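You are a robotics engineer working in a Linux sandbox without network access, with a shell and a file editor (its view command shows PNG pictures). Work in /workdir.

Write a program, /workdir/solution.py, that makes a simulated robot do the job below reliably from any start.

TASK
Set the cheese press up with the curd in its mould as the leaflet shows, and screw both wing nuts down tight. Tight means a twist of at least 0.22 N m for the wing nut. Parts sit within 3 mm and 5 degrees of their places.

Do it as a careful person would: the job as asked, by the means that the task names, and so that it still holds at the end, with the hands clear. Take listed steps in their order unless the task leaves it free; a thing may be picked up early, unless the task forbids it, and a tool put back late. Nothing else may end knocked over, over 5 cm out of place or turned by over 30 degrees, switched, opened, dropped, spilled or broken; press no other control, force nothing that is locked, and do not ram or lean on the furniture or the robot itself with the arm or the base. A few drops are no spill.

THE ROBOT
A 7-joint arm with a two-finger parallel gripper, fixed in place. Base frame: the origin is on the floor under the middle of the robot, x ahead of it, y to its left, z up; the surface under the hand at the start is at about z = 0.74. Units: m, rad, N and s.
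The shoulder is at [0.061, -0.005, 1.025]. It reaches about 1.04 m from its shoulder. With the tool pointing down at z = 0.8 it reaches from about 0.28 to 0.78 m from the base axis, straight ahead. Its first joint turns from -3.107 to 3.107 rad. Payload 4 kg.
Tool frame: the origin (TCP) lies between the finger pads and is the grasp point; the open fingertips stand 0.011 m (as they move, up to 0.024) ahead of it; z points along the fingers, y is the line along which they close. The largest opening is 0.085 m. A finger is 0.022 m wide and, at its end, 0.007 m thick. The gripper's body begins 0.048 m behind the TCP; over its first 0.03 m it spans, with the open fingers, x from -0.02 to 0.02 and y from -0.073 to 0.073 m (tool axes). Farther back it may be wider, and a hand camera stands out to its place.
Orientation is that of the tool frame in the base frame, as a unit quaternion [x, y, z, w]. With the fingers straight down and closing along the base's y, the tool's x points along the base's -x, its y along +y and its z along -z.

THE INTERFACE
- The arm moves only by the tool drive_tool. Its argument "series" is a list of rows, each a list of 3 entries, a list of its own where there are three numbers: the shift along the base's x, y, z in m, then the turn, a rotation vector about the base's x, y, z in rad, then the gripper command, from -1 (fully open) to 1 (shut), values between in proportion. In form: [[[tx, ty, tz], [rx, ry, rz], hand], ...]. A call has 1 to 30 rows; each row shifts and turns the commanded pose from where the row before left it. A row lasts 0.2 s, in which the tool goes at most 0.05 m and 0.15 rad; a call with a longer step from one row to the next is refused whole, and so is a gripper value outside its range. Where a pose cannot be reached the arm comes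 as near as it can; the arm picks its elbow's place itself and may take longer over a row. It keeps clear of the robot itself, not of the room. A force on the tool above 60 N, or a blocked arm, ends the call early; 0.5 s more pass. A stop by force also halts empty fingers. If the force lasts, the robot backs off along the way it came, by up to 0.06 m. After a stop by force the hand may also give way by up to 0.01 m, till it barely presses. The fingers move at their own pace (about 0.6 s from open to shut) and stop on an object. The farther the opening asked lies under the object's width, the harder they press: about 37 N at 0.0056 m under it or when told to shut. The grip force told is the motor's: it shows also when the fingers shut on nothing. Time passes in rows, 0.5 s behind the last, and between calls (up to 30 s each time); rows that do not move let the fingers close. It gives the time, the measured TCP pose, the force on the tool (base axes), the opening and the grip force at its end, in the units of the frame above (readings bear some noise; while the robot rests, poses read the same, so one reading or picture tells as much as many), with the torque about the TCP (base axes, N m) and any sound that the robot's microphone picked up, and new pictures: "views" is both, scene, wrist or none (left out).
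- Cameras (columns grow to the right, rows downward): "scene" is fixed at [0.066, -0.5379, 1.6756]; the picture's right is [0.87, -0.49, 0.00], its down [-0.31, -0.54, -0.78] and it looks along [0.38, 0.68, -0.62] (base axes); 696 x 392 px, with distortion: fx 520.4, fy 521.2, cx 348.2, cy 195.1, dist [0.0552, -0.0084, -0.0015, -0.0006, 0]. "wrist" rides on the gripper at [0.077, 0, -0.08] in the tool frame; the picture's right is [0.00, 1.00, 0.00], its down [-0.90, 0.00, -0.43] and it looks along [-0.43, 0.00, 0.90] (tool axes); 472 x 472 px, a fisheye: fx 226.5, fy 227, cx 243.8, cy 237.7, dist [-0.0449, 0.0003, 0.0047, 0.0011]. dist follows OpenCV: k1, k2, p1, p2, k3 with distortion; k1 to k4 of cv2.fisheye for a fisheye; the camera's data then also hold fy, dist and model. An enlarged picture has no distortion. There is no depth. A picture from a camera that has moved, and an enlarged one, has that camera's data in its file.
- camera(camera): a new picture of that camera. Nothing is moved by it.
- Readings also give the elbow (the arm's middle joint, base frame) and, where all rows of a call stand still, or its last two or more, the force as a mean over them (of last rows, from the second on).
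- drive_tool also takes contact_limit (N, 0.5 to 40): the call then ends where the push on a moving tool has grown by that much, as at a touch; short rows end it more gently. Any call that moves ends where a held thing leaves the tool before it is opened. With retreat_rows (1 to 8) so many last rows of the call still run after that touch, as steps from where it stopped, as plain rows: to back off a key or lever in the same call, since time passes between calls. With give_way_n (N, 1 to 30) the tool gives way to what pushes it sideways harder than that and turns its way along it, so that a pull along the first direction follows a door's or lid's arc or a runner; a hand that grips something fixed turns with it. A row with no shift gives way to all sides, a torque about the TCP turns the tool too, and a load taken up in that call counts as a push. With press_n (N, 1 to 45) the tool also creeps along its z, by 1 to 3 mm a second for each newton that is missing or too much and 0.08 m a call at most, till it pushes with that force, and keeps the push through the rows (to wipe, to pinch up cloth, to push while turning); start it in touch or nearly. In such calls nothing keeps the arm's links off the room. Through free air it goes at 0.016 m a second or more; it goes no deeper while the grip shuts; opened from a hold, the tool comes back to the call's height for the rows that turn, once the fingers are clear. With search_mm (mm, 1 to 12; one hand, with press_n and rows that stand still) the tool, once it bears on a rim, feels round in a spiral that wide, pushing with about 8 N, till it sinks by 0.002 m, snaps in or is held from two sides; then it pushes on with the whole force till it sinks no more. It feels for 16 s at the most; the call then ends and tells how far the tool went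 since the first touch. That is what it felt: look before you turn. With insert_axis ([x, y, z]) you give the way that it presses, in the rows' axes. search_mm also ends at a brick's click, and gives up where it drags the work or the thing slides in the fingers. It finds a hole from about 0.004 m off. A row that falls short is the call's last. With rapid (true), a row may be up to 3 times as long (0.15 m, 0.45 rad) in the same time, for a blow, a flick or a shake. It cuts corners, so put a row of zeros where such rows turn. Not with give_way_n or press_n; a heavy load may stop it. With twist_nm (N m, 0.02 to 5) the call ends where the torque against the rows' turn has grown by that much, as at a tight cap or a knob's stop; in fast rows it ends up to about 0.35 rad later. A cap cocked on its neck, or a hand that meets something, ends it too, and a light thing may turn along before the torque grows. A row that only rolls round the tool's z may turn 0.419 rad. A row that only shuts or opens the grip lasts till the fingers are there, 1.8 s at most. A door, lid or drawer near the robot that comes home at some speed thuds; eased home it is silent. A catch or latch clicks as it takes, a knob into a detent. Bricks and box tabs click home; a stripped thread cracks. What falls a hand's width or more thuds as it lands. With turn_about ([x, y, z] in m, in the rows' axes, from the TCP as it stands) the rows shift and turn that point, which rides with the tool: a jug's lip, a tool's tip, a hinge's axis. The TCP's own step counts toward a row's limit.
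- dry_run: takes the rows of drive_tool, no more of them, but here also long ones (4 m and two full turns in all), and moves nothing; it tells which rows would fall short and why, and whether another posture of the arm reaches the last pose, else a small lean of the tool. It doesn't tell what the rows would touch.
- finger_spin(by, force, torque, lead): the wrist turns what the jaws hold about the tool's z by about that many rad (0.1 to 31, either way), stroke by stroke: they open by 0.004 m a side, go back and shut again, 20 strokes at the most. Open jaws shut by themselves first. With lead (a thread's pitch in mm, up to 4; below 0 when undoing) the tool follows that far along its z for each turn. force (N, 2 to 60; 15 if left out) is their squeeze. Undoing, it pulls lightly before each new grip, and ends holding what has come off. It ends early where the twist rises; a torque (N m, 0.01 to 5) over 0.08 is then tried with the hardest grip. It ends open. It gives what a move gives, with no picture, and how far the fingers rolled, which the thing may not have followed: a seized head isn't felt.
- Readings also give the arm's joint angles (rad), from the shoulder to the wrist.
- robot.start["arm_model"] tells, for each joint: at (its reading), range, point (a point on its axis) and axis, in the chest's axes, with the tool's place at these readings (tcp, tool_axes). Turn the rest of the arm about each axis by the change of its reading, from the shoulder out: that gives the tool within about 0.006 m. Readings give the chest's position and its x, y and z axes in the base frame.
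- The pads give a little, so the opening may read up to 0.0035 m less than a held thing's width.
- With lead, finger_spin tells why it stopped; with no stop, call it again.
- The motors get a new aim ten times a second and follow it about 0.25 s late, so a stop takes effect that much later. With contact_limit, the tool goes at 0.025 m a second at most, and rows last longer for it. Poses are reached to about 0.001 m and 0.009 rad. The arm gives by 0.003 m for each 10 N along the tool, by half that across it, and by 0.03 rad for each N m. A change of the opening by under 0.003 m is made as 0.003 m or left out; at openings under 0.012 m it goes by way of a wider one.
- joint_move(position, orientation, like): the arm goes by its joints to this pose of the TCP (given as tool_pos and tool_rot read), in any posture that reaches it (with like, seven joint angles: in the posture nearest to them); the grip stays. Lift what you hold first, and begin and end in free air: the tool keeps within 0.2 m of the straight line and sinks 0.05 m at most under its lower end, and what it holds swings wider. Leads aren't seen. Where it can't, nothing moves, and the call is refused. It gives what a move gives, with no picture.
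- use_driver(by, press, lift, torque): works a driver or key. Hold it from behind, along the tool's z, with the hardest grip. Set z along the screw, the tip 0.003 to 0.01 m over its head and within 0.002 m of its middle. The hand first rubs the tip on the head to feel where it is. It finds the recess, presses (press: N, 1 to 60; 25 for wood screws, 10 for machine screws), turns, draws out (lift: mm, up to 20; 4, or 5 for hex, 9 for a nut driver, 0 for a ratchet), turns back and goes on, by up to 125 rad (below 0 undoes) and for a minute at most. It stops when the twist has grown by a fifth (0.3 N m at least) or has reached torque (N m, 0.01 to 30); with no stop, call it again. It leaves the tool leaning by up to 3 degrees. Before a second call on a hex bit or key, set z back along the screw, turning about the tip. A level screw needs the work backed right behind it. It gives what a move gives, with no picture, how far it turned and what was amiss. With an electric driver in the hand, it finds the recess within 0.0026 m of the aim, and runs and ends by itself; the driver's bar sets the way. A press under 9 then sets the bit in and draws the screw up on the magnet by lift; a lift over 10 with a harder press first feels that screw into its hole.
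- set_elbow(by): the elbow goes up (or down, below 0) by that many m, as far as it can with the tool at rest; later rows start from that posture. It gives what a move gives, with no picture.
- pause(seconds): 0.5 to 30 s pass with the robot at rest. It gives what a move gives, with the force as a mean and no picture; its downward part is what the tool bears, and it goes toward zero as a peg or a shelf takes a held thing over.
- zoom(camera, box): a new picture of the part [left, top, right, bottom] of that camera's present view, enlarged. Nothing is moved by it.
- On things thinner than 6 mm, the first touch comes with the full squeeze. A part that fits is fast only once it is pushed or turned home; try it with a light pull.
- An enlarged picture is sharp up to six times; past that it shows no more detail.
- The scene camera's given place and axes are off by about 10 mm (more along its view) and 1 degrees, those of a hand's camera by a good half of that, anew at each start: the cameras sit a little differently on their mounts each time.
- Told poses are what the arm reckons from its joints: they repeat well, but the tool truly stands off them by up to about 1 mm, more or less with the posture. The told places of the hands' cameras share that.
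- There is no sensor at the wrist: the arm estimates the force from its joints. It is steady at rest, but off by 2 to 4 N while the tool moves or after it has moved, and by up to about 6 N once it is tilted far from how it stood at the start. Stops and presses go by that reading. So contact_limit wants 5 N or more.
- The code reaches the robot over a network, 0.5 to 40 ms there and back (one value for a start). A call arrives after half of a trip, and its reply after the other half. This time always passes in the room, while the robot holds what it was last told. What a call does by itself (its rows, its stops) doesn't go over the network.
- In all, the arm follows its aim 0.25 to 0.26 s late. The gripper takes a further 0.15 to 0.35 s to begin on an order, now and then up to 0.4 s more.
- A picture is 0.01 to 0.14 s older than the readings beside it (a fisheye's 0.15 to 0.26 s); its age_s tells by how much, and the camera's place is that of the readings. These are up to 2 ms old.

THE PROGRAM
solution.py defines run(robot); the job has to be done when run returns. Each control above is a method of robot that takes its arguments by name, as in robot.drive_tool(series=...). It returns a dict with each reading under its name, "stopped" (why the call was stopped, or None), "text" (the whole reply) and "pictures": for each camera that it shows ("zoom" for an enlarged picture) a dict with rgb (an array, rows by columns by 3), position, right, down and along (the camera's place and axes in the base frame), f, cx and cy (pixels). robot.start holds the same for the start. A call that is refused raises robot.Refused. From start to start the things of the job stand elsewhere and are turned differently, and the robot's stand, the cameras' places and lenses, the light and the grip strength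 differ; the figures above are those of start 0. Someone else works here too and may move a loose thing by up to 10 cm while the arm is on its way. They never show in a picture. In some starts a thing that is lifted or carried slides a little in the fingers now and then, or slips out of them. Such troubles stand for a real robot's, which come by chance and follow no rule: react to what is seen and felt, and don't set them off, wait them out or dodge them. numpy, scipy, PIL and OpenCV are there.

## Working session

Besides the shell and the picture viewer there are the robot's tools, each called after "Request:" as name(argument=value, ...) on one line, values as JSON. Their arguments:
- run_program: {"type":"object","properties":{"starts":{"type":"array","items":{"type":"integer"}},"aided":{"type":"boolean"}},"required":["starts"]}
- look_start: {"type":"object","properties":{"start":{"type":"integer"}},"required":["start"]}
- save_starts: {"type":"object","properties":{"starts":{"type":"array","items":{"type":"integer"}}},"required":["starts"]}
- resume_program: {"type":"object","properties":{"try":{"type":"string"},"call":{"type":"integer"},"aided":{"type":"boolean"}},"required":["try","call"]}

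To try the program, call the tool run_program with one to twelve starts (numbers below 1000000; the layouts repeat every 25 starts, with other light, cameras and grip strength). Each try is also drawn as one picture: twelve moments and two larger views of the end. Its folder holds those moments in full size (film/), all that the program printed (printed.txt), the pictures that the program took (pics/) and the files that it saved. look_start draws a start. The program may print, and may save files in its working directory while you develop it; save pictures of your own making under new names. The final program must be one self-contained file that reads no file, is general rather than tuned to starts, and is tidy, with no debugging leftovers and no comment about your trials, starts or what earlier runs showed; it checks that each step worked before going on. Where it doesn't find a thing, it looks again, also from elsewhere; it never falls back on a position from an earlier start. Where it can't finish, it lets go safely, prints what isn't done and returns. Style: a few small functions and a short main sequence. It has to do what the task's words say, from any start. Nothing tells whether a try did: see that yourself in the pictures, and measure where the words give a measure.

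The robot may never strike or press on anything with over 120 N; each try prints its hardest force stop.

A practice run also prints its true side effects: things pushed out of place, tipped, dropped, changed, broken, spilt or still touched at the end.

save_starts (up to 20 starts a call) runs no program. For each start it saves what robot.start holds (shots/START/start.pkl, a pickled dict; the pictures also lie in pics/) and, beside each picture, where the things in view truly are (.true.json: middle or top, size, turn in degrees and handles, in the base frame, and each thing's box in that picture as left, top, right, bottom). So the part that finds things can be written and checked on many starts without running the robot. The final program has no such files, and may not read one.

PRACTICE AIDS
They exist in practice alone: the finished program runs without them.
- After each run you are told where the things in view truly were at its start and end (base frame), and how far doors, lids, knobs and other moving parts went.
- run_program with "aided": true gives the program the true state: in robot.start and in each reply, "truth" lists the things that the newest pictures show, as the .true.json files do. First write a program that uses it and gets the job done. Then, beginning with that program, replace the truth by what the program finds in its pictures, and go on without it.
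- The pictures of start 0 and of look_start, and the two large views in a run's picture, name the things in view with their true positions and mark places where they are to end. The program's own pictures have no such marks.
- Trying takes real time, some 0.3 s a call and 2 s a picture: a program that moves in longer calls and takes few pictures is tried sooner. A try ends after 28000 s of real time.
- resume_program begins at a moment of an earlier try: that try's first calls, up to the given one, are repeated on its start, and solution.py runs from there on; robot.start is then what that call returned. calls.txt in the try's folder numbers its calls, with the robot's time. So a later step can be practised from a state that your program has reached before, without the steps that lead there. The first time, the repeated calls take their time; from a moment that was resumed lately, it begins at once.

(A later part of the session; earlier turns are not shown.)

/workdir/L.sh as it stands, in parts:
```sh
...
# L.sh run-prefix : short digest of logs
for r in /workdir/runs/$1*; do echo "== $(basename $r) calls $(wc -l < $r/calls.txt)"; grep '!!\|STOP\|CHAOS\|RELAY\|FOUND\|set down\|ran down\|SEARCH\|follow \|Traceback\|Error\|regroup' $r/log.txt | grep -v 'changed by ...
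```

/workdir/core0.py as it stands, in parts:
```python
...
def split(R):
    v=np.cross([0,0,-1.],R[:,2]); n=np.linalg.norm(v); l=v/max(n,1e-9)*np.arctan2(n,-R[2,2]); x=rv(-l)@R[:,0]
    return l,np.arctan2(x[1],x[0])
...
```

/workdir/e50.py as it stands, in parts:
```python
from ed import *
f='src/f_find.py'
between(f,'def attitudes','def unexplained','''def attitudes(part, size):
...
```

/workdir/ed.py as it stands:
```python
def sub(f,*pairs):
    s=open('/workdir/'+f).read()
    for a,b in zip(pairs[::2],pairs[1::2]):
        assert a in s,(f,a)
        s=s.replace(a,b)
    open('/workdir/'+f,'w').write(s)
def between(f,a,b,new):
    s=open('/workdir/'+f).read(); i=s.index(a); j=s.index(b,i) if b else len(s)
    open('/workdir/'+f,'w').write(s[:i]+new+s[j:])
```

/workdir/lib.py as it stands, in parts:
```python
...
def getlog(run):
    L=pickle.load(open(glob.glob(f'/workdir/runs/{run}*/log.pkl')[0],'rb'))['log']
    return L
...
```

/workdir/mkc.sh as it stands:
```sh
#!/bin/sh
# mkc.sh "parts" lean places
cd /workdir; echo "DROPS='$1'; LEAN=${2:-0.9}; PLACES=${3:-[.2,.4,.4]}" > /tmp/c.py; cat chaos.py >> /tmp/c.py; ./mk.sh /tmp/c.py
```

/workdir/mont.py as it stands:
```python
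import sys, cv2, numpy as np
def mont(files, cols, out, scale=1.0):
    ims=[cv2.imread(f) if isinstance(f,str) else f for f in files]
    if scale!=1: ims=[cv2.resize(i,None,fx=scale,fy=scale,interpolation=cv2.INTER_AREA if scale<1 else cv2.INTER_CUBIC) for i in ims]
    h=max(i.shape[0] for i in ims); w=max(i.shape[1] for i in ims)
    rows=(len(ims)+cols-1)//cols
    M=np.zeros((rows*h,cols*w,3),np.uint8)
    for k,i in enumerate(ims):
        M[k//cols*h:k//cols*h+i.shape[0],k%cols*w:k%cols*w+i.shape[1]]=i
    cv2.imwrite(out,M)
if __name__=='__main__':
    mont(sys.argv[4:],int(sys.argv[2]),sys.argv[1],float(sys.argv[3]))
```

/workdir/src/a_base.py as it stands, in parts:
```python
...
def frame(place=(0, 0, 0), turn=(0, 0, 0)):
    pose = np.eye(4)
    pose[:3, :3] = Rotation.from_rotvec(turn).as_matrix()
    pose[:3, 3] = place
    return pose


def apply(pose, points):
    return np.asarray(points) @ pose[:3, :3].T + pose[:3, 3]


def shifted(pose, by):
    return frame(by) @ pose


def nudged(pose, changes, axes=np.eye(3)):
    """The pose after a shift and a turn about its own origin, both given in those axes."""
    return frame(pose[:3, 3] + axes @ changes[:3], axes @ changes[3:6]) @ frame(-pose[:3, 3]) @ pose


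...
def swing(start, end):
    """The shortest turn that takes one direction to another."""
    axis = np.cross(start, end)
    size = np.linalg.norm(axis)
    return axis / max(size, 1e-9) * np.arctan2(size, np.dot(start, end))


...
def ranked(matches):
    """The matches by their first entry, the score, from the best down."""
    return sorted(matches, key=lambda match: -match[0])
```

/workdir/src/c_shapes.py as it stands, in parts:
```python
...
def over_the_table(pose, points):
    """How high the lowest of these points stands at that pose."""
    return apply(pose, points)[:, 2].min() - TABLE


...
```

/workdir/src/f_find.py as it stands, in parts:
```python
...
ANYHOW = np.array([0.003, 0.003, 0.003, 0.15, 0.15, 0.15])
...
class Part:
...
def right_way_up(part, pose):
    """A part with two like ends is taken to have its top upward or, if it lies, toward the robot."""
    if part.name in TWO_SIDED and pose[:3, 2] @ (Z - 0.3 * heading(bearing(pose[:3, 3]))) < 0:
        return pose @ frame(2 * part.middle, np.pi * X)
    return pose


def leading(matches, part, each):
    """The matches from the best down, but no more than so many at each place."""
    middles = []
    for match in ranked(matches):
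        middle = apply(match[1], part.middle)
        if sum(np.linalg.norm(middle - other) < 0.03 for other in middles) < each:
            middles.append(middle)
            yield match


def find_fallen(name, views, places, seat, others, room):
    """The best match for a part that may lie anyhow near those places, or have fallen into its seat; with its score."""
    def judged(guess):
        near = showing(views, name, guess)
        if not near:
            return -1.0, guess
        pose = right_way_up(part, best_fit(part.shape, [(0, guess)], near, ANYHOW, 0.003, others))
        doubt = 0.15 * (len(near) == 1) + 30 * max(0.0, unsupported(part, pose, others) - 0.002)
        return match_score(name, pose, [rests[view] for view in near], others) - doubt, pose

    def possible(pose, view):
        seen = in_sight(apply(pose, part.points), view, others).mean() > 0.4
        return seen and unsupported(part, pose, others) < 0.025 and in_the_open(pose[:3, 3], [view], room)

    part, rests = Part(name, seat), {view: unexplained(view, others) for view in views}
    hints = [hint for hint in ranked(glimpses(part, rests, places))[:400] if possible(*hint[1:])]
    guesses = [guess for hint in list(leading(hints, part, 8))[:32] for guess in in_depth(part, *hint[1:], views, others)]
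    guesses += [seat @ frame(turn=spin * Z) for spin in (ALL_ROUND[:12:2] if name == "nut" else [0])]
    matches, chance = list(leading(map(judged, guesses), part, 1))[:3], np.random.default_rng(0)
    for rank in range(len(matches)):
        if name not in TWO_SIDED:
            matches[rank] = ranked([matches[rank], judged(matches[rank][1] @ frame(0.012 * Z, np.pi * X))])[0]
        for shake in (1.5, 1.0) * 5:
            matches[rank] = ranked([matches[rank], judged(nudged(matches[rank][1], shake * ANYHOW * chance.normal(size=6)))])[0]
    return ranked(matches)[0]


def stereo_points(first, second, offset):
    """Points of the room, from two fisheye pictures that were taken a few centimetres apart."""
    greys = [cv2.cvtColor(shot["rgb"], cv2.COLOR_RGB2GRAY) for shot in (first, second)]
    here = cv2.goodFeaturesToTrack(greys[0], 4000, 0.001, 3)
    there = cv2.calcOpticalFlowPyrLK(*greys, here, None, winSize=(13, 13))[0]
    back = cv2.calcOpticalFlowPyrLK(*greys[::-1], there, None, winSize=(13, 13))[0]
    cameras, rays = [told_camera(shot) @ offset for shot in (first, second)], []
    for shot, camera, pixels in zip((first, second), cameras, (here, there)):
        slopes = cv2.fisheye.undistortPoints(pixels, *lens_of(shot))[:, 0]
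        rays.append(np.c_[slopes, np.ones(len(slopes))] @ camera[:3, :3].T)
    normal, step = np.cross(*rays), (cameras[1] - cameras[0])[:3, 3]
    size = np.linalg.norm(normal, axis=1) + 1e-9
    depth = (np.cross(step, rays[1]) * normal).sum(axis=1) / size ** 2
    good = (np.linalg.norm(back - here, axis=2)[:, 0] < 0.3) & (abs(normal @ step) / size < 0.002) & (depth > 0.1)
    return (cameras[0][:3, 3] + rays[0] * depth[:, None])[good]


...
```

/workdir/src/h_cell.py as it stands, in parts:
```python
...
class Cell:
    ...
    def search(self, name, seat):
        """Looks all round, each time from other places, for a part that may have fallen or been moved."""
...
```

View /workdir/pics/m.png

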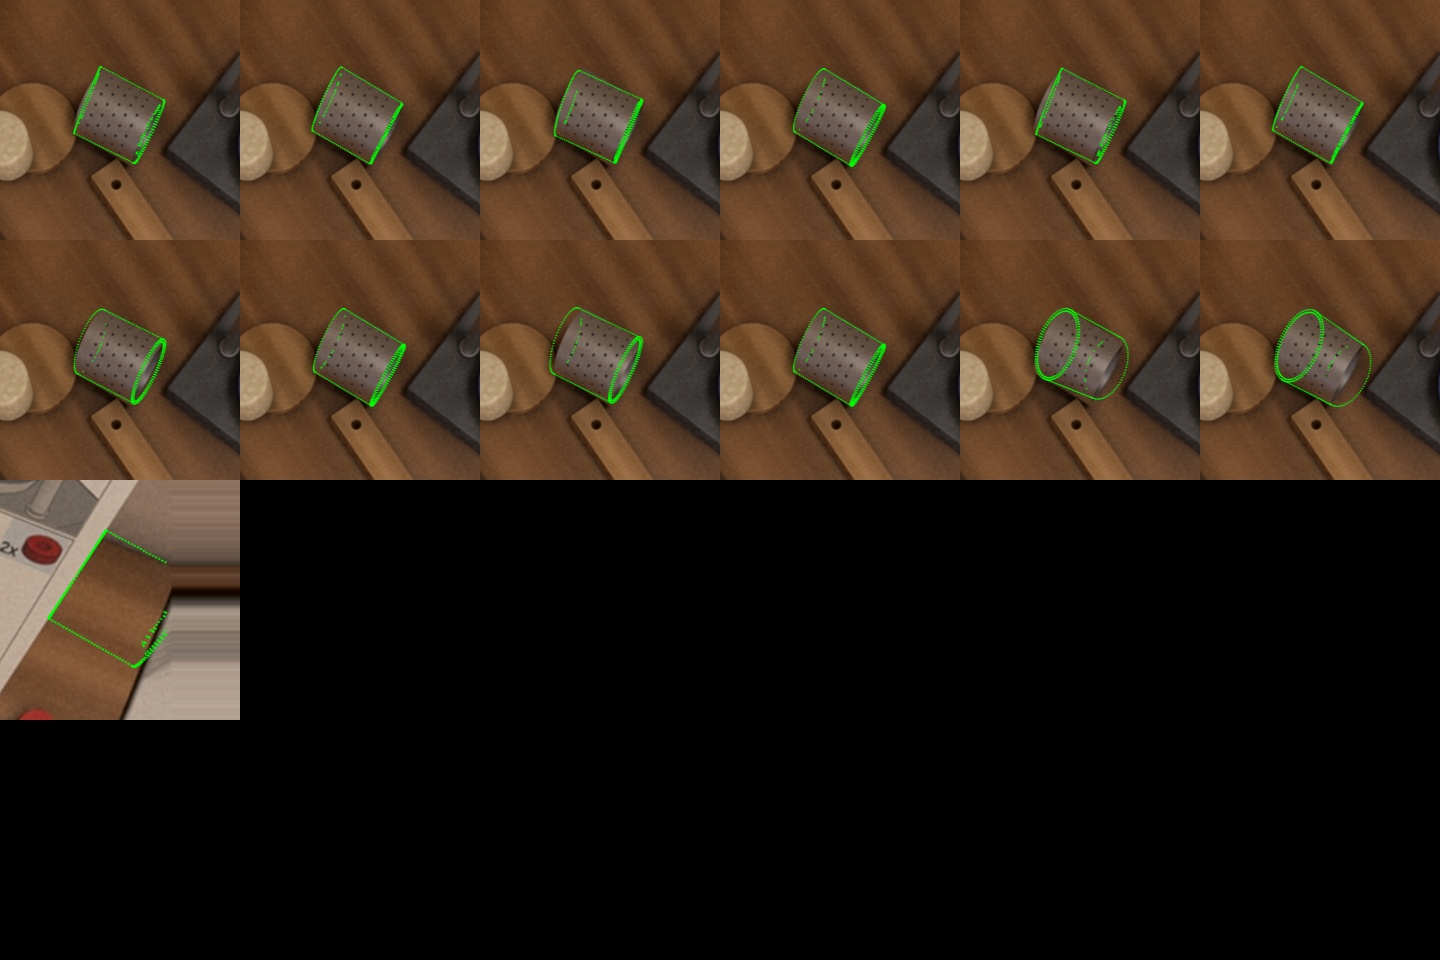

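```bash
cd /workdir && cat > e51.py <<'EOF'
from ed import *
f='src/f_find.py'
sub(f,'def leading(','''def at_rest(part, pose):
    """The pose after the part has tipped over on the table, on to the side that is under its middle."""
    faces, middle = ConvexHull(part.points).equations, apply(pose, part.middle)
    under = faces[np.argmax(faces[:, :3] @ pose[2, :3] / (faces @ np.r_[part.middle, 1])), :3]
    pose = frame(middle, swing(pose[:3, :3] @ under, -Z)) @ shifted(pose, -middle)
    return shifted(pose, -over_the_table(pose, part.points) * Z)


def leading(''','0.15 * (len(near) == 1)','0.25 * (len(near) == 1)')
between(f,'    matches, chance = list(leading','def stereo_points','''    matches, chance = [], np.random.default_rng(0)
    for match in list(leading(map(judged, guesses), part, 1))[:3]:
        match = ranked([match, judged(right_way_up(part, match[1] @ frame(0.012 * Z, np.pi * X)))])[0]
        for shake in (0.0, 1.5, 1.0, 1.5, 1.0) * 2:
            guess = nudged(match[1], shake * ANYHOW * chance.normal(size=6)) if shake else at_rest(part, match[1])
            match = ranked([match, judged(guess)])[0]
        matches.append(match)
    return ranked(matches)[0]


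''')
sub(f,'judged(right_way_up(part, match[1] @ frame(0.012 * Z, np.pi * X)))','judged(match[1] @ frame(0.012 * Z, np.pi * X))')
EOF
python3 e51.py; export OMP_NUM_THREADS=1;  time python3 t30.py 039_start31:104:mould 038_start36:722:nut; ./mkc.sh "mould follower pusher washer nut"
```

```text
039_start31:104:mould usual 0.22 odd 0.51 (1 s, 39 s) ranks [(0, 0.42)] at [447.56 501.1  769.33] tilt 91 col 0.03 uns 0.5 truth [(array([-0.44,  1.1 ,  0.33]), 90)]
038_start36:722:nut usual 0.00 odd 0.45 (1 s, 54 s) ranks [(0, 0.32), (1, 0.31), (2, 0.31), (3, 0.3)] at [631.47 421.98 753.7 ] tilt 47 col 0.07 uns 0.5 truth [(array([-0.53,  0.98, -0.3 ]), 49)]
real	0m55.679s
user	1m34.537s
sys	0m0.392s
```

Request:
run_program(starts=[35,36], aided=true)

```text
start 35: the program ran to its end; ended at 1693 s after 760 calls; force stops 0; side effects: tea towel was pushed out of place; picture: runs/042_start35/film.png
truly, at the start (base frame, m): press base middle [0.539, 0.27, 0.816], turned -91.0 degrees; whey dish middle [0.591, 0.49, 0.751], turned -98.0 degrees; cheese mould middle [0.476, 0.492, 0.77], turned -81.0 degrees; curd middle [0.338, 0.495, 0.763], turned 134.0 degrees; follower disc middle [0.59, 0.111, 0.758], turned 83.0 degrees; pusher block middle [0.625, 0.035, 0.758], turned -53.0 degrees; press bar middle [0.388, 0.258, 0.749], turned -90.0 degrees; thick washer middle [0.437, 0.361, 0.744], turned -17.0 degrees; thick washer middle [0.563, 0.022, 0.744], turned -10.0 degrees; wing nut middle [0.408, 0.051, 0.748], turned 88.0 degrees; wing nut middle [0.482, 0.111, 0.748], turned 65.0 degrees; tea towel middle [0.519, -0.157, 0.76], its own corners [[0.36, -0.169, 0.741], [0.51, -0.219, 0.741], [0.615, -0.072, 0.741], [0.563, -0.111, 0.768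]], 20% lying open
truly, at the end (base frame, m): press base middle [0.539, 0.27, 0.816], turned -91.0 degrees; whey dish middle [0.538, 0.271, 0.773], turned -159.0 degrees; cheese mould middle [0.539, 0.272, 0.799], turned -23.0 degrees; follower disc middle [0.54, 0.272, 0.825], turned -118.0 degrees; pusher block middle [0.54, 0.272, 0.837], turned -115.0 degrees; press bar middle [0.539, 0.27, 0.864], turned 89.0 degrees; thick washer middle [0.437, 0.361, 0.744], turned -17.0 degrees; thick washer middle [0.572, 0.116, 0.772], turned 59.0 degrees; wing nut middle [0.408, 0.051, 0.748], turned 88.0 degrees; wing nut middle [0.482, 0.111, 0.748], turned 65.0 degrees; tea towel middle [0.544, 0.082, 0.756], its own corners [[0.501, -0.11, 0.741], [0.597, -0.017, 0.742], [0.499, 0.146, 0.765], [0.594, 0.129, 0.744]], 23% lying open; cheese press leaflet middle [0.778, 0.207, 0.873], turned -87.0 degrees
truly, parts that move: blue mailer left inner wall turns from 90 (shut) to 0 (open) degrees: -0 at the start, -0 to -0 on the way, -0 at the end; blue mailer left wall top turns from 90 (shut) to 0 (open) degrees: -0 at the start, -0 to -0 on the way, -0 at the end; blue mailer left outer wall turns from 90 (shut) to 0 (open) degrees: -0 at the start, -0 to -0 on the way, -0 at the end
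the mould has left the fingers; trying again
the follower has left the fingers; trying again
the pusher has left the fingers; trying again
the washer has left the fingers; trying again
the washer is not where it was; trying again
the washer is not where it was; trying again
the washer is not where it was; trying again
the washer is not where it was; trying again
the washer is not where it was; trying again
the washer is not where it was; trying again
the washer is not where it was; trying again
the washer is not where it was; trying again
the washer is not where it was; trying again
the washer is not where it was; trying again
the washer is not where it was; trying again
Stopped: the same step failed again and again. Not done: washer, washer, nut, nut.
cpu 536

start 36: the program ran to its end; ended at 2209 s after 971 calls; force stops 0; side effects: none; picture: runs/042_start36/film.png
truly, at the start (base frame, m): press base middle [0.576, 0.364, 0.816], turned -18.0 degrees; whey dish middle [0.61, 0.615, 0.751], turned -41.0 degrees; cheese mould middle [0.457, 0.581, 0.77], turned -88.0 degrees; curd middle [0.396, 0.44, 0.765], turned 41.0 degrees; follower disc middle [0.604, 0.106, 0.758], turned 95.0 degrees; pusher block middle [0.537, 0.137, 0.758], turned 98.0 degrees; press bar middle [0.392, 0.273, 0.749], turned -98.0 degrees; thick washer middle [0.522, 0.5, 0.744], turned -40.0 degrees; thick washer middle [0.469, 0.188, 0.744], turned 156.0 degrees; wing nut middle [0.667, 0.183, 0.748], turned -87.0 degrees; wing nut middle [0.381, 0.121, 0.748], turned -124.0 degrees; tea towel middle [0.519, -0.057, 0.76], its own corners [[0.36, -0.069, 0.741], [0.51, -0.119, 0.741], [0.615, 0.028, 0.741], [0.563, -0.011, 0.768]], 20% lying open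; curd board middle [0.367, 0.484, 0.744], turned 89.0 degrees
truly, at the end (base frame, m): press base middle [0.576, 0.364, 0.816], turned -18.0 degrees; whey dish middle [0.577, 0.364, 0.773], turned -58.0 degrees; cheese mould middle [0.577, 0.365, 0.799], turned 106.0 degrees; follower disc middle [0.577, 0.367, 0.825], turned 76.0 degrees; pusher block middle [0.547, 0.161, 0.76], turned -80.0 degrees; press bar middle [0.392, 0.273, 0.749], turned -98.0 degrees; thick washer middle [0.521, 0.499, 0.744], turned -38.0 degrees; thick washer middle [0.469, 0.188, 0.744], turned 156.0 degrees; wing nut middle [0.667, 0.183, 0.748], turned -87.0 degrees; wing nut middle [0.381, 0.121, 0.748], turned -124.0 degrees; cheese press leaflet middle [0.797, 0.38, 0.873], turned -90.0 degrees; tea towel middle [0.519, -0.057, 0.76], its own corners [[0.36, -0.069, 0.741], [0.51, -0.119, 0.741], [0.615, 0.028, 0.741], [0.563, -0.011, 0.768]], 20% lying open
truly, parts that move: blue mailer left inner wall turns from 90 (shut) to 0 (open) degrees: -0 at the start, -0 to -0 on the way, -0 at the end; blue mailer left wall top turns from 90 (shut) to 0 (open) degrees: -0 at the start, -0 to -0 on the way, -0 at the end
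the dish does not go into its seat; trying again
the mould has left the fingers; trying again
the follower has left the fingers; trying again
the pusher has left the fingers; trying again
the pusher does not go into its seat; trying again
the pusher does not go into its seat; trying again
the pusher does not go into its seat; trying again
the pusher does not go into its seat; trying again
the pusher does not go into its seat; trying again
the pusher does not go into its seat; trying again
the pusher does not go into its seat; trying again
the pusher does not go into its seat; trying again
the pusher is not where it was; trying again
the pusher does not go into its seat; trying again
the pusher has left the fingers; trying again
Stopped: the same step failed again and again. Not done: pusher, bar, washer, washer, nut, nut.
cpu 211
```

```bash
cd /workdir && sed -n '/CHAOS pusher/,$p' runs/042_start35/log.txt | grep -v 'regroup' | cut -c1-180 | awk 'NR<26 || /CHAOS|FOUND|!!|RELAY/' | head -42; echo; sed -n '/plan dish/,/choose mould/p' runs/042_start36/log.txt | sed 's/; the commanded pose[^[]*//' | cut -c1-170 | sed -n 5,26p; sed -n '/CHAOS pusher/,$p' runs/042_start36/log.txt | sed 's/; the commanded pose[^[]*//' | cut -c1-170 | head -32
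```

```text
304 CHAOS pusher d 149 h 224
306 !! check_hold the pusher has left the fingers 0.13  [([0.518, 0.058, 0.76], 90)]
327 FOUND pusher odd pusher 0.38 fallen 0.82 (25 s) [523.7  76.  759.7] err [ 0.   0.9 -0.6] tilt 91/90
327 choose pusher  err [ 0.   0.9 -0.6] tilt 91/90
327   RELAY [47.5 49.2 74. ] up 1.0
327   plan pusher price 7.71 take 31/-115 w 40
332   sight  moved 0.8 err [-0.3  1.1  0.2] tilt 90/90
332   plan pusher price 6.86 take 47/60 w 40
337   sight  moved 0.2 err [-0.4  1.1  0.6] tilt 90/90
342   hold 0.95 slid [ 0.4 -0.2 -0.1] [ 0.1  0.8 -0.1] err [-0.4  1.2  0.7] tilt 91/89
342   took w 40.2 g 23.8 [-1.   1.3 -1.   1.8  0.3  0.6  1.2]
349 set down
372 FOUND pusher usual pusher 0.74 fallen 0.74 (26 s) [465.8 486.4 739.9] err [-0.2  0.3 -0.1] tilt 0/0
372 choose pusher  err [-0.2  0.3 -0.1] tilt 0/0
372   plan pusher price 1.00 take 0/-44 w 40
376   sight pusher 0.74 moved 0.4 err [-0.4  0.1  0.1] tilt 0/0
376   plan pusher price 1.00 take 0/-50 w 40
381   sight pusher 0.79 moved 0.3 err [-0.3 -0.2  0.1] tilt 0/0
386   hold 0.88 slid [ 0.3 -0.3  0. ] [-0.1  1.  -0. ] err [-0.4  0.1 -0. ] tilt 1/0
386   took w 40.2 g 23.5 [ 0.7  1.  -0.3  1.1  0.3  1.1 -1.1]
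391   hold 0.77 slid [0.4 0.3 0. ] [0.1 1.3 0. ] err [-0.6 -0.3  0.1] tilt 1/1
391   line 0.74 [  -0.2   -1.5 -102.6] [ 1.2  0.7 -0. ]
395   hold 0.84 slid [ 0.   0.1 -0. ] [-0.1  0.1  0. ] err [-0.2 -0.1 -0.1] tilt 0/2
395   line 0.65 [ -0.7   0.1 -31.4] [-0.1  0.2  0. ]
399   put 2/-91 [ 0.4  0.7 -0.1  1.3  0.1  1.1 -1.6]
470 CHAOS washer d 0 h 210
472 !! check_hold the washer has left the fingers 0.17  [([0.437, 0.361, 0.744], 0), ([0.572, 0.116, 0.772], 71)]
493 FOUND washer odd washer 0.00 fallen 0.47 (21 s) [539.9   6.4 749.9] err [ -35.3 -109.7  -19.8] tilt 55/71
498 !! sight the washer is not where it was 0.17  [([0.437, 0.361, 0.744], 0), ([0.572, 0.116, 0.772], 71)]
520 FOUND washer odd washer 0.00 fallen 0.36 (24 s) [481.4  56.6 747.7] err [-89.8 -63.1 -22.8] tilt 69/71
520   RELAY [59.1 49.1 74. ] up 1.0
524 !! sight the washer is not where it was 0.17  [([0.437, 0.361, 0.744], 0), ([0.572, 0.116, 0.772], 71)]
546 FOUND washer odd washer 0.00 fallen 0.41 (25 s) [526.4  66.4 754.6] err [-42.1 -50.8 -16. ] tilt 69/71
550 !! sight the washer is not where it was 0.17  [([0.437, 0.361, 0.744], 0), ([0.572, 0.116, 0.772], 71)]
571 FOUND washer odd washer 0.00 fallen 0.46 (22 s) [528.7  65.7 750.9] err [-39.9 -52.1 -20.1] tilt 76/71
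571   RELAY [59.1 49.1 74. ] up 1.0
575 !! sight the washer is not where it was 0.17  [([0.437, 0.361, 0.744], 0), ([0.572, 0.116, 0.772], 71)]
596 FOUND washer odd washer 0.21 fallen 0.43 (24 s) [541.5   7.  753.1] err [ -34.2 -108.9  -17.3] tilt 68/71
601 !! sight the washer is not where it was 0.17  [([0.437, 0.361, 0.744], 0), ([0.572, 0.116, 0.772], 71)]
623 FOUND washer odd washer 0.00 fallen 0.44 (25 s) [540.9   6.  749.6] err [ -34.6 -109.9  -20.4] tilt 60/71
623   RELAY [59.1 49.1 74. ] up 1.0
628 !! sight the washer is not where it was 0.17  [([0.437, 0.361, 0.744], 0), ([0.572, 0.116, 0.772], 71)]

 62   hold 0.58 slid [ 0.5 -0.3 -3.1] [ 0.7  0.8 -0.1] err [-0.4 -3.1  2.5] tilt 1/0
 62   took w 4.1 g 36.3 [ 0.7  1.1 -0.1  0.9 -0.3  0.7 -0.8]
 67   hold 0.75 slid [ 0.  -0.7 -0.9] [-1. -0.  0.] err [ 0.5 -2.6  2.9] tilt 1/1
 67   line 0.89 [  -1.2   -0.9 -155.2] [ 0.9  0.4 -0. ]
 71   hold 0.76 slid [ 0.9 -0.1 -0.7] [-0.6 -0.1  0. ] err [ 1.4 -2.1  3.5] tilt 0/1
 71   line 0.74 [ -2.4  -1.1 -11. ] [ 0.5 -0.2  0. ]
 73    STOP drive_tool stopped in row 4: the force on the tool changed by as much as was asked[-0.7, 0.0, 0.4] [0.08, 0.0, 0.18]
 77   hold 0.75 slid [ 0.3 -0.1 -2.1] [ 0.4 -0.5  0.1] err [ 2.6 -2.6  4.7] tilt 1/3
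 77   line 0.75 [ -0.6   0.4 -12.4] [-0.2 -0.9 -0. ]
 79    STOP drive_tool stopped in row 4: the force on the tool changed by as much as was asked[-0.3, -0.8, 1.9] [0.04, 0.06, 0.09]
 80    SEARCH time: 145.8 | tool_pos: [0.5878, 0.309, 0.7926] | tool_rot: [0.969, 0.092, -0.023, -0.227] | wrist_force: [-1.5, 1.4, 5.3] | mean force: [-0.56, -0.54, 5.38
 84   hold 0.74 slid [-0.1  0.   0.2] [-0.1 -0.4  0.1] err [ 2.1 -2.1  5.1] tilt 1/2
 84   line 0.66 [ 0.9  2.  -8.4] [ 0.5 -0.5  0. ]
 86    STOP drive_tool stopped in row 4: the force on the tool changed by as much as was asked[-1.0, 0.7, 1.3] [-0.1, 0.02, 0.06]
 87    SEARCH time: 169.0 | tool_pos: [0.5879, 0.3079, 0.7922] | tool_rot: [0.968, 0.1, -0.022, -0.227] | wrist_force: [-0.7, 1.1, 4.3] | mean force: [0.22, -0.16, 5.29] 
 91   hold 0.76 slid [-0.4 -0.  -0.4] [ 0.1 -0.1  0. ] err [ 2.2 -2.3  5. ] tilt 0/2
 91   line 0.68 [ 1.8  2.3 -7.9] [ 0.  -0.2  0. ]
 93    STOP drive_tool stopped in row 4: the force on the tool changed by as much as was asked[-0.4, -1.5, 0.4] [0.17, 0.11, 0.04]
 94    SEARCH time: 192.3 | tool_pos: [0.5885, 0.3106, 0.7926] | tool_rot: [0.968, 0.107, -0.02, -0.227] | wrist_force: [-1.4, 1.6, 5.4] | mean force: [-0.22, -0.23, 5.29
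 97    STOP drive_tool stopped in row 26: the force on the tool changed by as much as was asked[-1.2, 0.2, 1.4] [-0.11, -0.03, -0.09]
 99 set down
 99 !! put the dish does not go into its seat 0.76  [([0.571, 0.365, 0.776], 2)]
397 CHAOS pusher d 110 h 223
399 !! check_hold the pusher has left the fingers 0.16  [([0.606, 0.166, 0.758], 180)]
420 FOUND pusher usual pusher 0.83 [606.  166.6 740.2] err [-0.   0.6  0.2] tilt 0/180
420 choose pusher  err [-0.   0.6  0.2] tilt 0/180
420   plan pusher price 1.00 take 0/-17 w 40
424   sight pusher 0.81 moved 0.6 err [-0.5  0.4  0.3] tilt 0/180
424   plan pusher price 1.00 take 0/-17 w 40
429   sight pusher 0.56 moved 0.4 err [-0.4  0.4  0.6] tilt 0/180
434   hold 0.69 slid [-0.3 -1.  -0.1] [-0.9 -0.5 -0. ] err [-0.6  0.6  0.7] tilt 1/180
434   took w 39.7 g 31.9 [ 0.1  0.9 -0.3  1.4  0.3  0.9 -0.5]
439   hold 0.82 slid [ 0.1  0.3 -0.1] [0.7 0.8 0. ] err [0.5 0.2 0.9] tilt 1/179
439   line 0.74 [   2.2   -0.4 -101. ] [ 0.6  0.8 -0. ]
443   hold 0.83 slid [-0.1 -0.1 -0.1] [0.  0.2 0. ] err [-0.3  0.8  0.7] tilt 0/179
443   line 0.72 [ -0.   -0.3 -30.6] [-0.1  0.2 -0. ]
445    STOP drive_tool stopped in row 8: the force on the tool changed by as much as was asked[-0.3, 0.3, 1.4] [-0.03, -0.07, 0.0]
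449   hold 0.87 slid [ 0.2 -0.1  0.1] [ 0.1 -0.   0. ] err [-0.1  0.1  0.9] tilt 0/180
449   line 0.71 [  0.7   0.1 -31. ] [ 0.1 -0.4  0. ]
451    STOP drive_tool stopped in row 7: the force on the tool changed by as much as was asked[-1.1, 0.4, 1.7] [-0.06, -0.14, 0.03]
452    SEARCH time: 894.1 | tool_pos: [0.5762, 0.3648, 0.8806] | tool_rot: [0.852, -0.524, -0.002, -0.003] | wrist_force: [-3.0, 0.5, 4.4] | mean force: [-0.81, 0.38, 5.5
456   hold 0.86 slid [ 0.2 -0.2  0.1] [-0.   0.1  0. ] err [-0.1  0.8  0.3] tilt 0/180
456   line 0.69 [ -0.6   1.5 -28.9] [ 0.2  0.2 -0. ]
458    STOP drive_tool stopped in row 6: the force on the tool changed by as much as was asked[-0.9, 0.4, 2.3] [-0.09, -0.12, 0.07]
459    SEARCH time: 917.8 | tool_pos: [0.5747, 0.3644, 0.8804] | tool_rot: [0.84, -0.543, -0.002, 0.0] | wrist_force: [-0.1, -0.4, 5.3] | mean force: [-1.07, 0.44, 5.66] 
463   hold 0.85 slid [-0.2  0.1 -0.1] [ 0.1 -0.1  0. ] err [-0.4  0.5  0.3] tilt 1/179
463   line 0.66 [  0.8  -1.2 -27.6] [-0.4 -0.5 -0. ]
465    STOP drive_tool stopped in row 6: the force on the tool changed by as much as was asked[-1.0, -0.1, 1.9] [-0.01, -0.11, -0.09]
466    SEARCH time: 941.4 | tool_pos: [0.5763, 0.3661, 0.8805] | tool_rot: [0.848, -0.531, -0.005, -0.001] | wrist_force: [-2.7, -0.1, 5.9] | mean force: [-1.02, 0.53, 5.
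471 set down
471 !! put the pusher does not go into its seat 0.85  [([0.575, 0.366, 0.865], 179)]
471 choose pusher  err [  30.4 -198.7 -106.2] tilt 0/179
471   plan pusher price 1.00 take 0/-17 w 40
476   sight pusher 0.80 moved 0.7 err [-1.2  1.   0.3] tilt 0/180
```

```bash
cd /workdir && export OMP_NUM_THREADS=1; RAW=1 S=0.7 python3 ov2.py 4 042_start36:424 042_start36:429 042_start36:443 042_start35:376 && cp pics/m.png pics/a.png; S=0.7 python3 ov2.py 4 042_start36:62 042_start36:67 042_start36:77 042_start35:61 && cp pics/m.png pics/b.png; RAW=1 S=0.7 python3 ov2.py 4 042_start35:318 042_start35:337 042_start35:342 042_start35:363; python3 mont.py pics/m.png 1 1 pics/a.png pics/b.png pics/m.png; grep survey runs/04[12]*/log.txt | sed 's/.*room/room/'
```

```text
room 3870 mount [ 79.7  -0.2 -80.2] [-2.5  9.1 -2.9] [ 8.4  3.4 -2.5]
room 3889 mount [ 77.    0.1 -81.3] [-2.   3.5  2.5] [ -2.4   3.4 -11.2]
room 3889 mount [ 79.7  -0.2 -80.2] [-2.5  9.6 -2.8] [ 9.4  3.6 -2.8]
room 3889 mount [ 77.    0.1 -81.3] [-2.3  3.6  2.3] [ -2.1   3.9 -11.1]
```

View /workdir/pics/m.png

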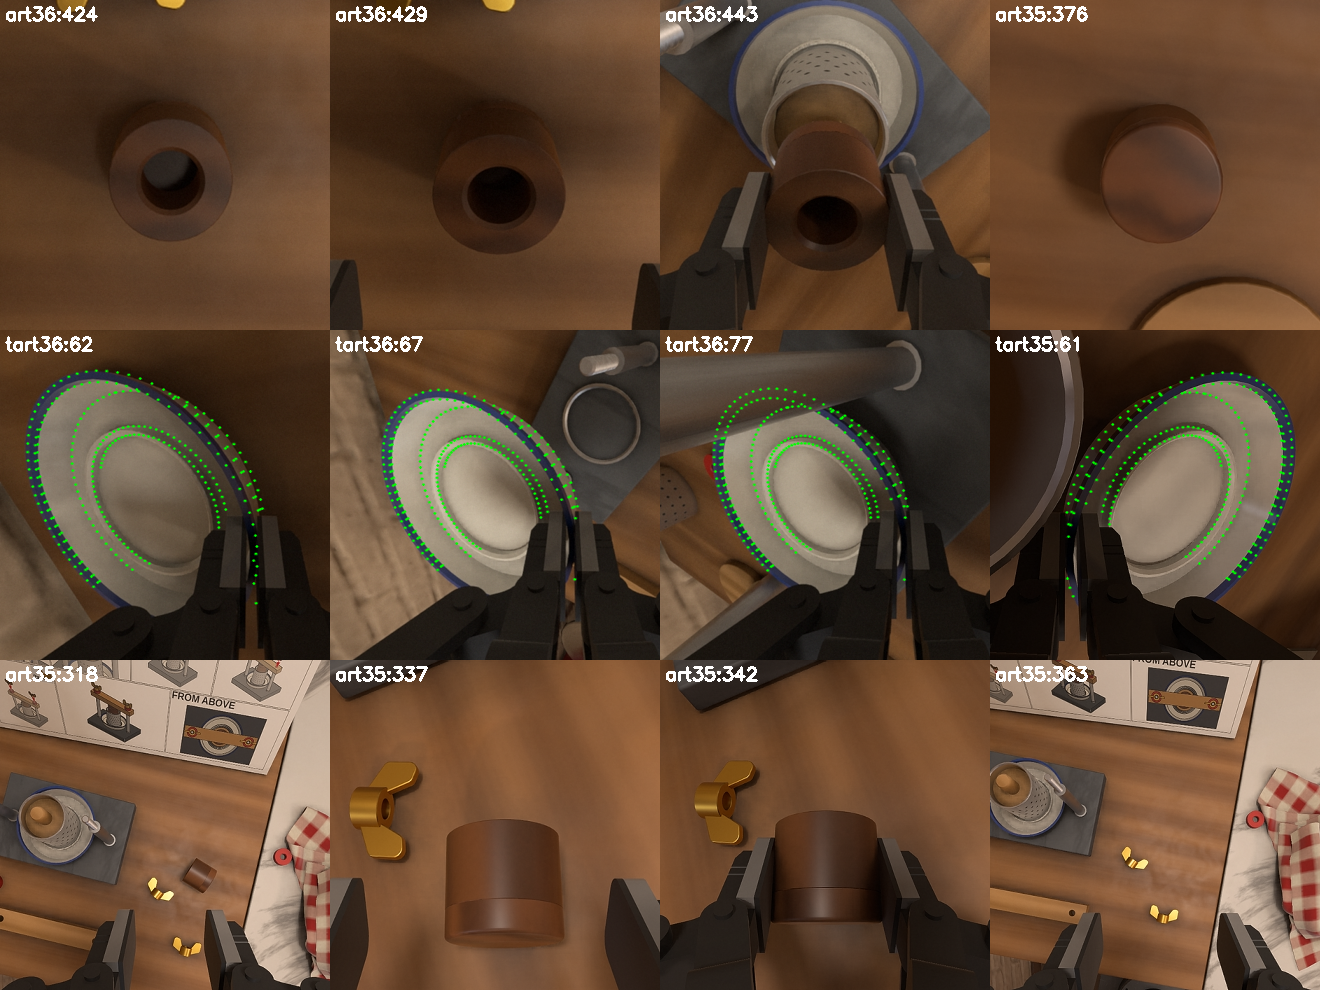

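View /workdir/runs/042_start35/film.png

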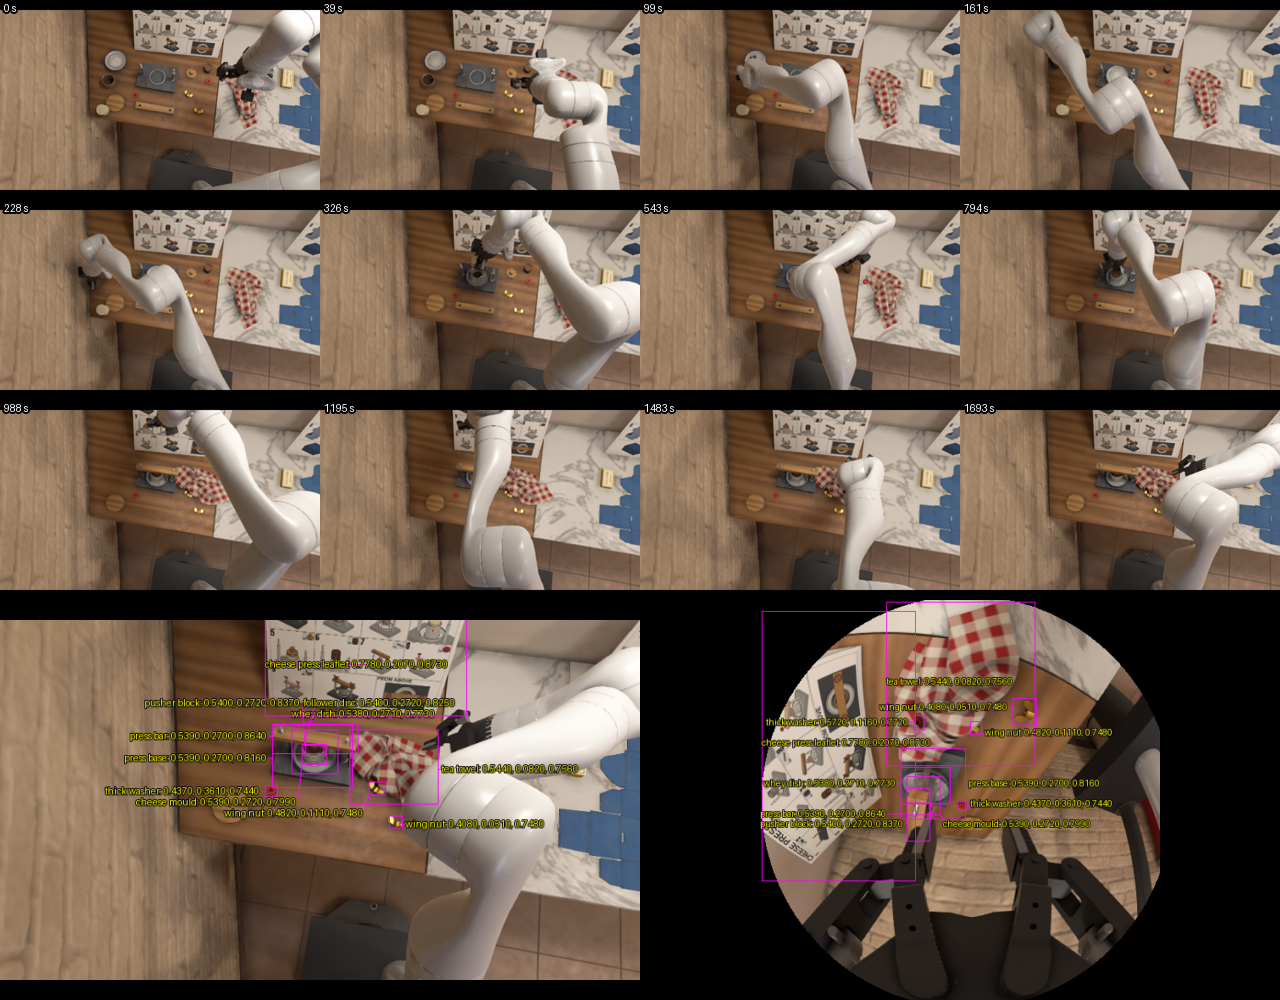

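```bash
cd /workdir && cat > t35.py <<'EOF'
from lib import *
L=getlog('042_start35'); last=None
for e in L:
    w=[t['centre'] for t in e['truth'] or [] if t['name']=='thick washer' and t['centre'][1]<.2]
    if w and w!=last: print(e['n'],e['stack'][-1],w); last=w
    elif w: n=e['n']
EOF
python3 t35.py; sed -n '/choose washer/,/CHAOS washer/p' runs/042_start35/log.txt | head -12 | cut -c1-150; python3 - <<'EOF'
from lib import *
L=getlog('042_start35'); print([e['n'] for e in L if any(t['name']=='thick washer' and t['centre'][1]<.2 for t in e['truth'] or [])])
# moved things in earlier runs
import re
for f in sorted(glob.glob('runs/03[789]*/log.txt')):
    for l in open(f):
        m=re.search(r'sight.*?(\w+) [\d.-]+ moved ([\d.]+)',l)
        if m and float(m.group(2))>15: print(f[5:16],l.split()[0],m.group(1),m.group(2),end=' | ')
EOF
S=0.9 RAW=1 python3 ov2.py 3 042_start35:452 042_start35:458 042_start35:465
```

```text
4 survey [[0.563, 0.022, 0.744]]
227 check_hold [[0.576, -0.061, 0.744]]
463 check_hold [[0.575, -0.061, 0.744]]
472 check_hold [[0.572, 0.116, 0.772]]
441 choose washer  err [-12.6  83.   -0.2] tilt 0/0
441   plan washer price 2.68 take 8/43 w 25
447   sight washer 0.00 washer 0.94 moved 83.2 err [-0.   0.7  0. ] tilt 0/0
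447   plan washer price 2.68 take 8/22 w 25
451   sight washer 0.89 moved 0.3 err [0.1 0.4 0. ] tilt 0/0
451   plan washer price 2.68 take 8/22 w 25
456   sight washer 0.79 moved 0.3 err [-0.   0.2  0. ] tilt 0/0
459    STOP drive_tool stopped in row 8: the force on the tool changed by as much as was asked; the commanded pose now lies on the row's line, as far 
460   felt 0.2
463   hold 0.70 slid [-1.3 -0.  -0.9] [ 0.  -0.6  0. ] err [-0.2 -0.1  1.1] tilt 1/0
463   took w 25.7 g 29.1 [-0.3  0.8 -0.2  1.7  0.2  0.5  0.2]
470 CHAOS washer d 0 h 210
[4, 7, 10, 12, 15, 18, 20, 23, 26, 29, 32, 35, 38, 41, 44, 47, 51, 56, 61, 66, 70, 76, 79, 83, 88, 93, 138, 144, 148, 154, 157, 161, 166, 186, 191, 195, 201, 204, 208, 213, 218, 227, 231, 234, 237, 240, 243, 246, 249, 253, 258, 263, 269, 273, 279, 282, 287, 292, 297, 306, 309, 312, 315, 318, 321, 324, 327, 332, 337, 342, 354, 357, 360, 363, 366, 369, 372, 376, 381, 386, 391, 395, 401, 404, 408, 413, 418, 424, 426, 430, 432, 438, 441, 445, 447, 451, 456, 463, 472, 475, 478, 481, 484, 487, 490, 493, 498, 502, 505, 508, 511, 514, 517, 520, 524, 528, 531, 534, 537, 540, 543, 546, 550, 553, 556, 559, 562, 565, 568, 571, 575, 578, 581, 584, 587, 590, 593, 596, 601, 605, 608, 611, 614, 617, 620, 623, 628, 632, 635, 638, 641, 644, 647, 650, 655, 659, 662, 665, 668, 671, 674, 677, 682, 686, 689, 692, 695, 698, 701, 704, 709, 713, 716, 719, 722, 725, 728, 731, 735, 738, 741, 744, 747, 750, 753, 756, 760]
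037_start50 58 dish 59.8 | 037_start52 80 mould 70.6 | 037_start55 229 bar 85.3 | 037_start78 61 dish 130.1 | 038_start32 111 curd 101.8 | 038_start34 58 dish 86.3 | 038_start36 270 washer 17.6 | 038_start36 362 nut 27.1 | 038_start36 442 nut 25.0 | 038_start36 592 nut 36.0 | 038_start36 623 nut 35.5 | 038_start36 654 nut 35.3 | 039_start34 79 mould 54.1 | 039_start35 85 mould 57.8 | 
```

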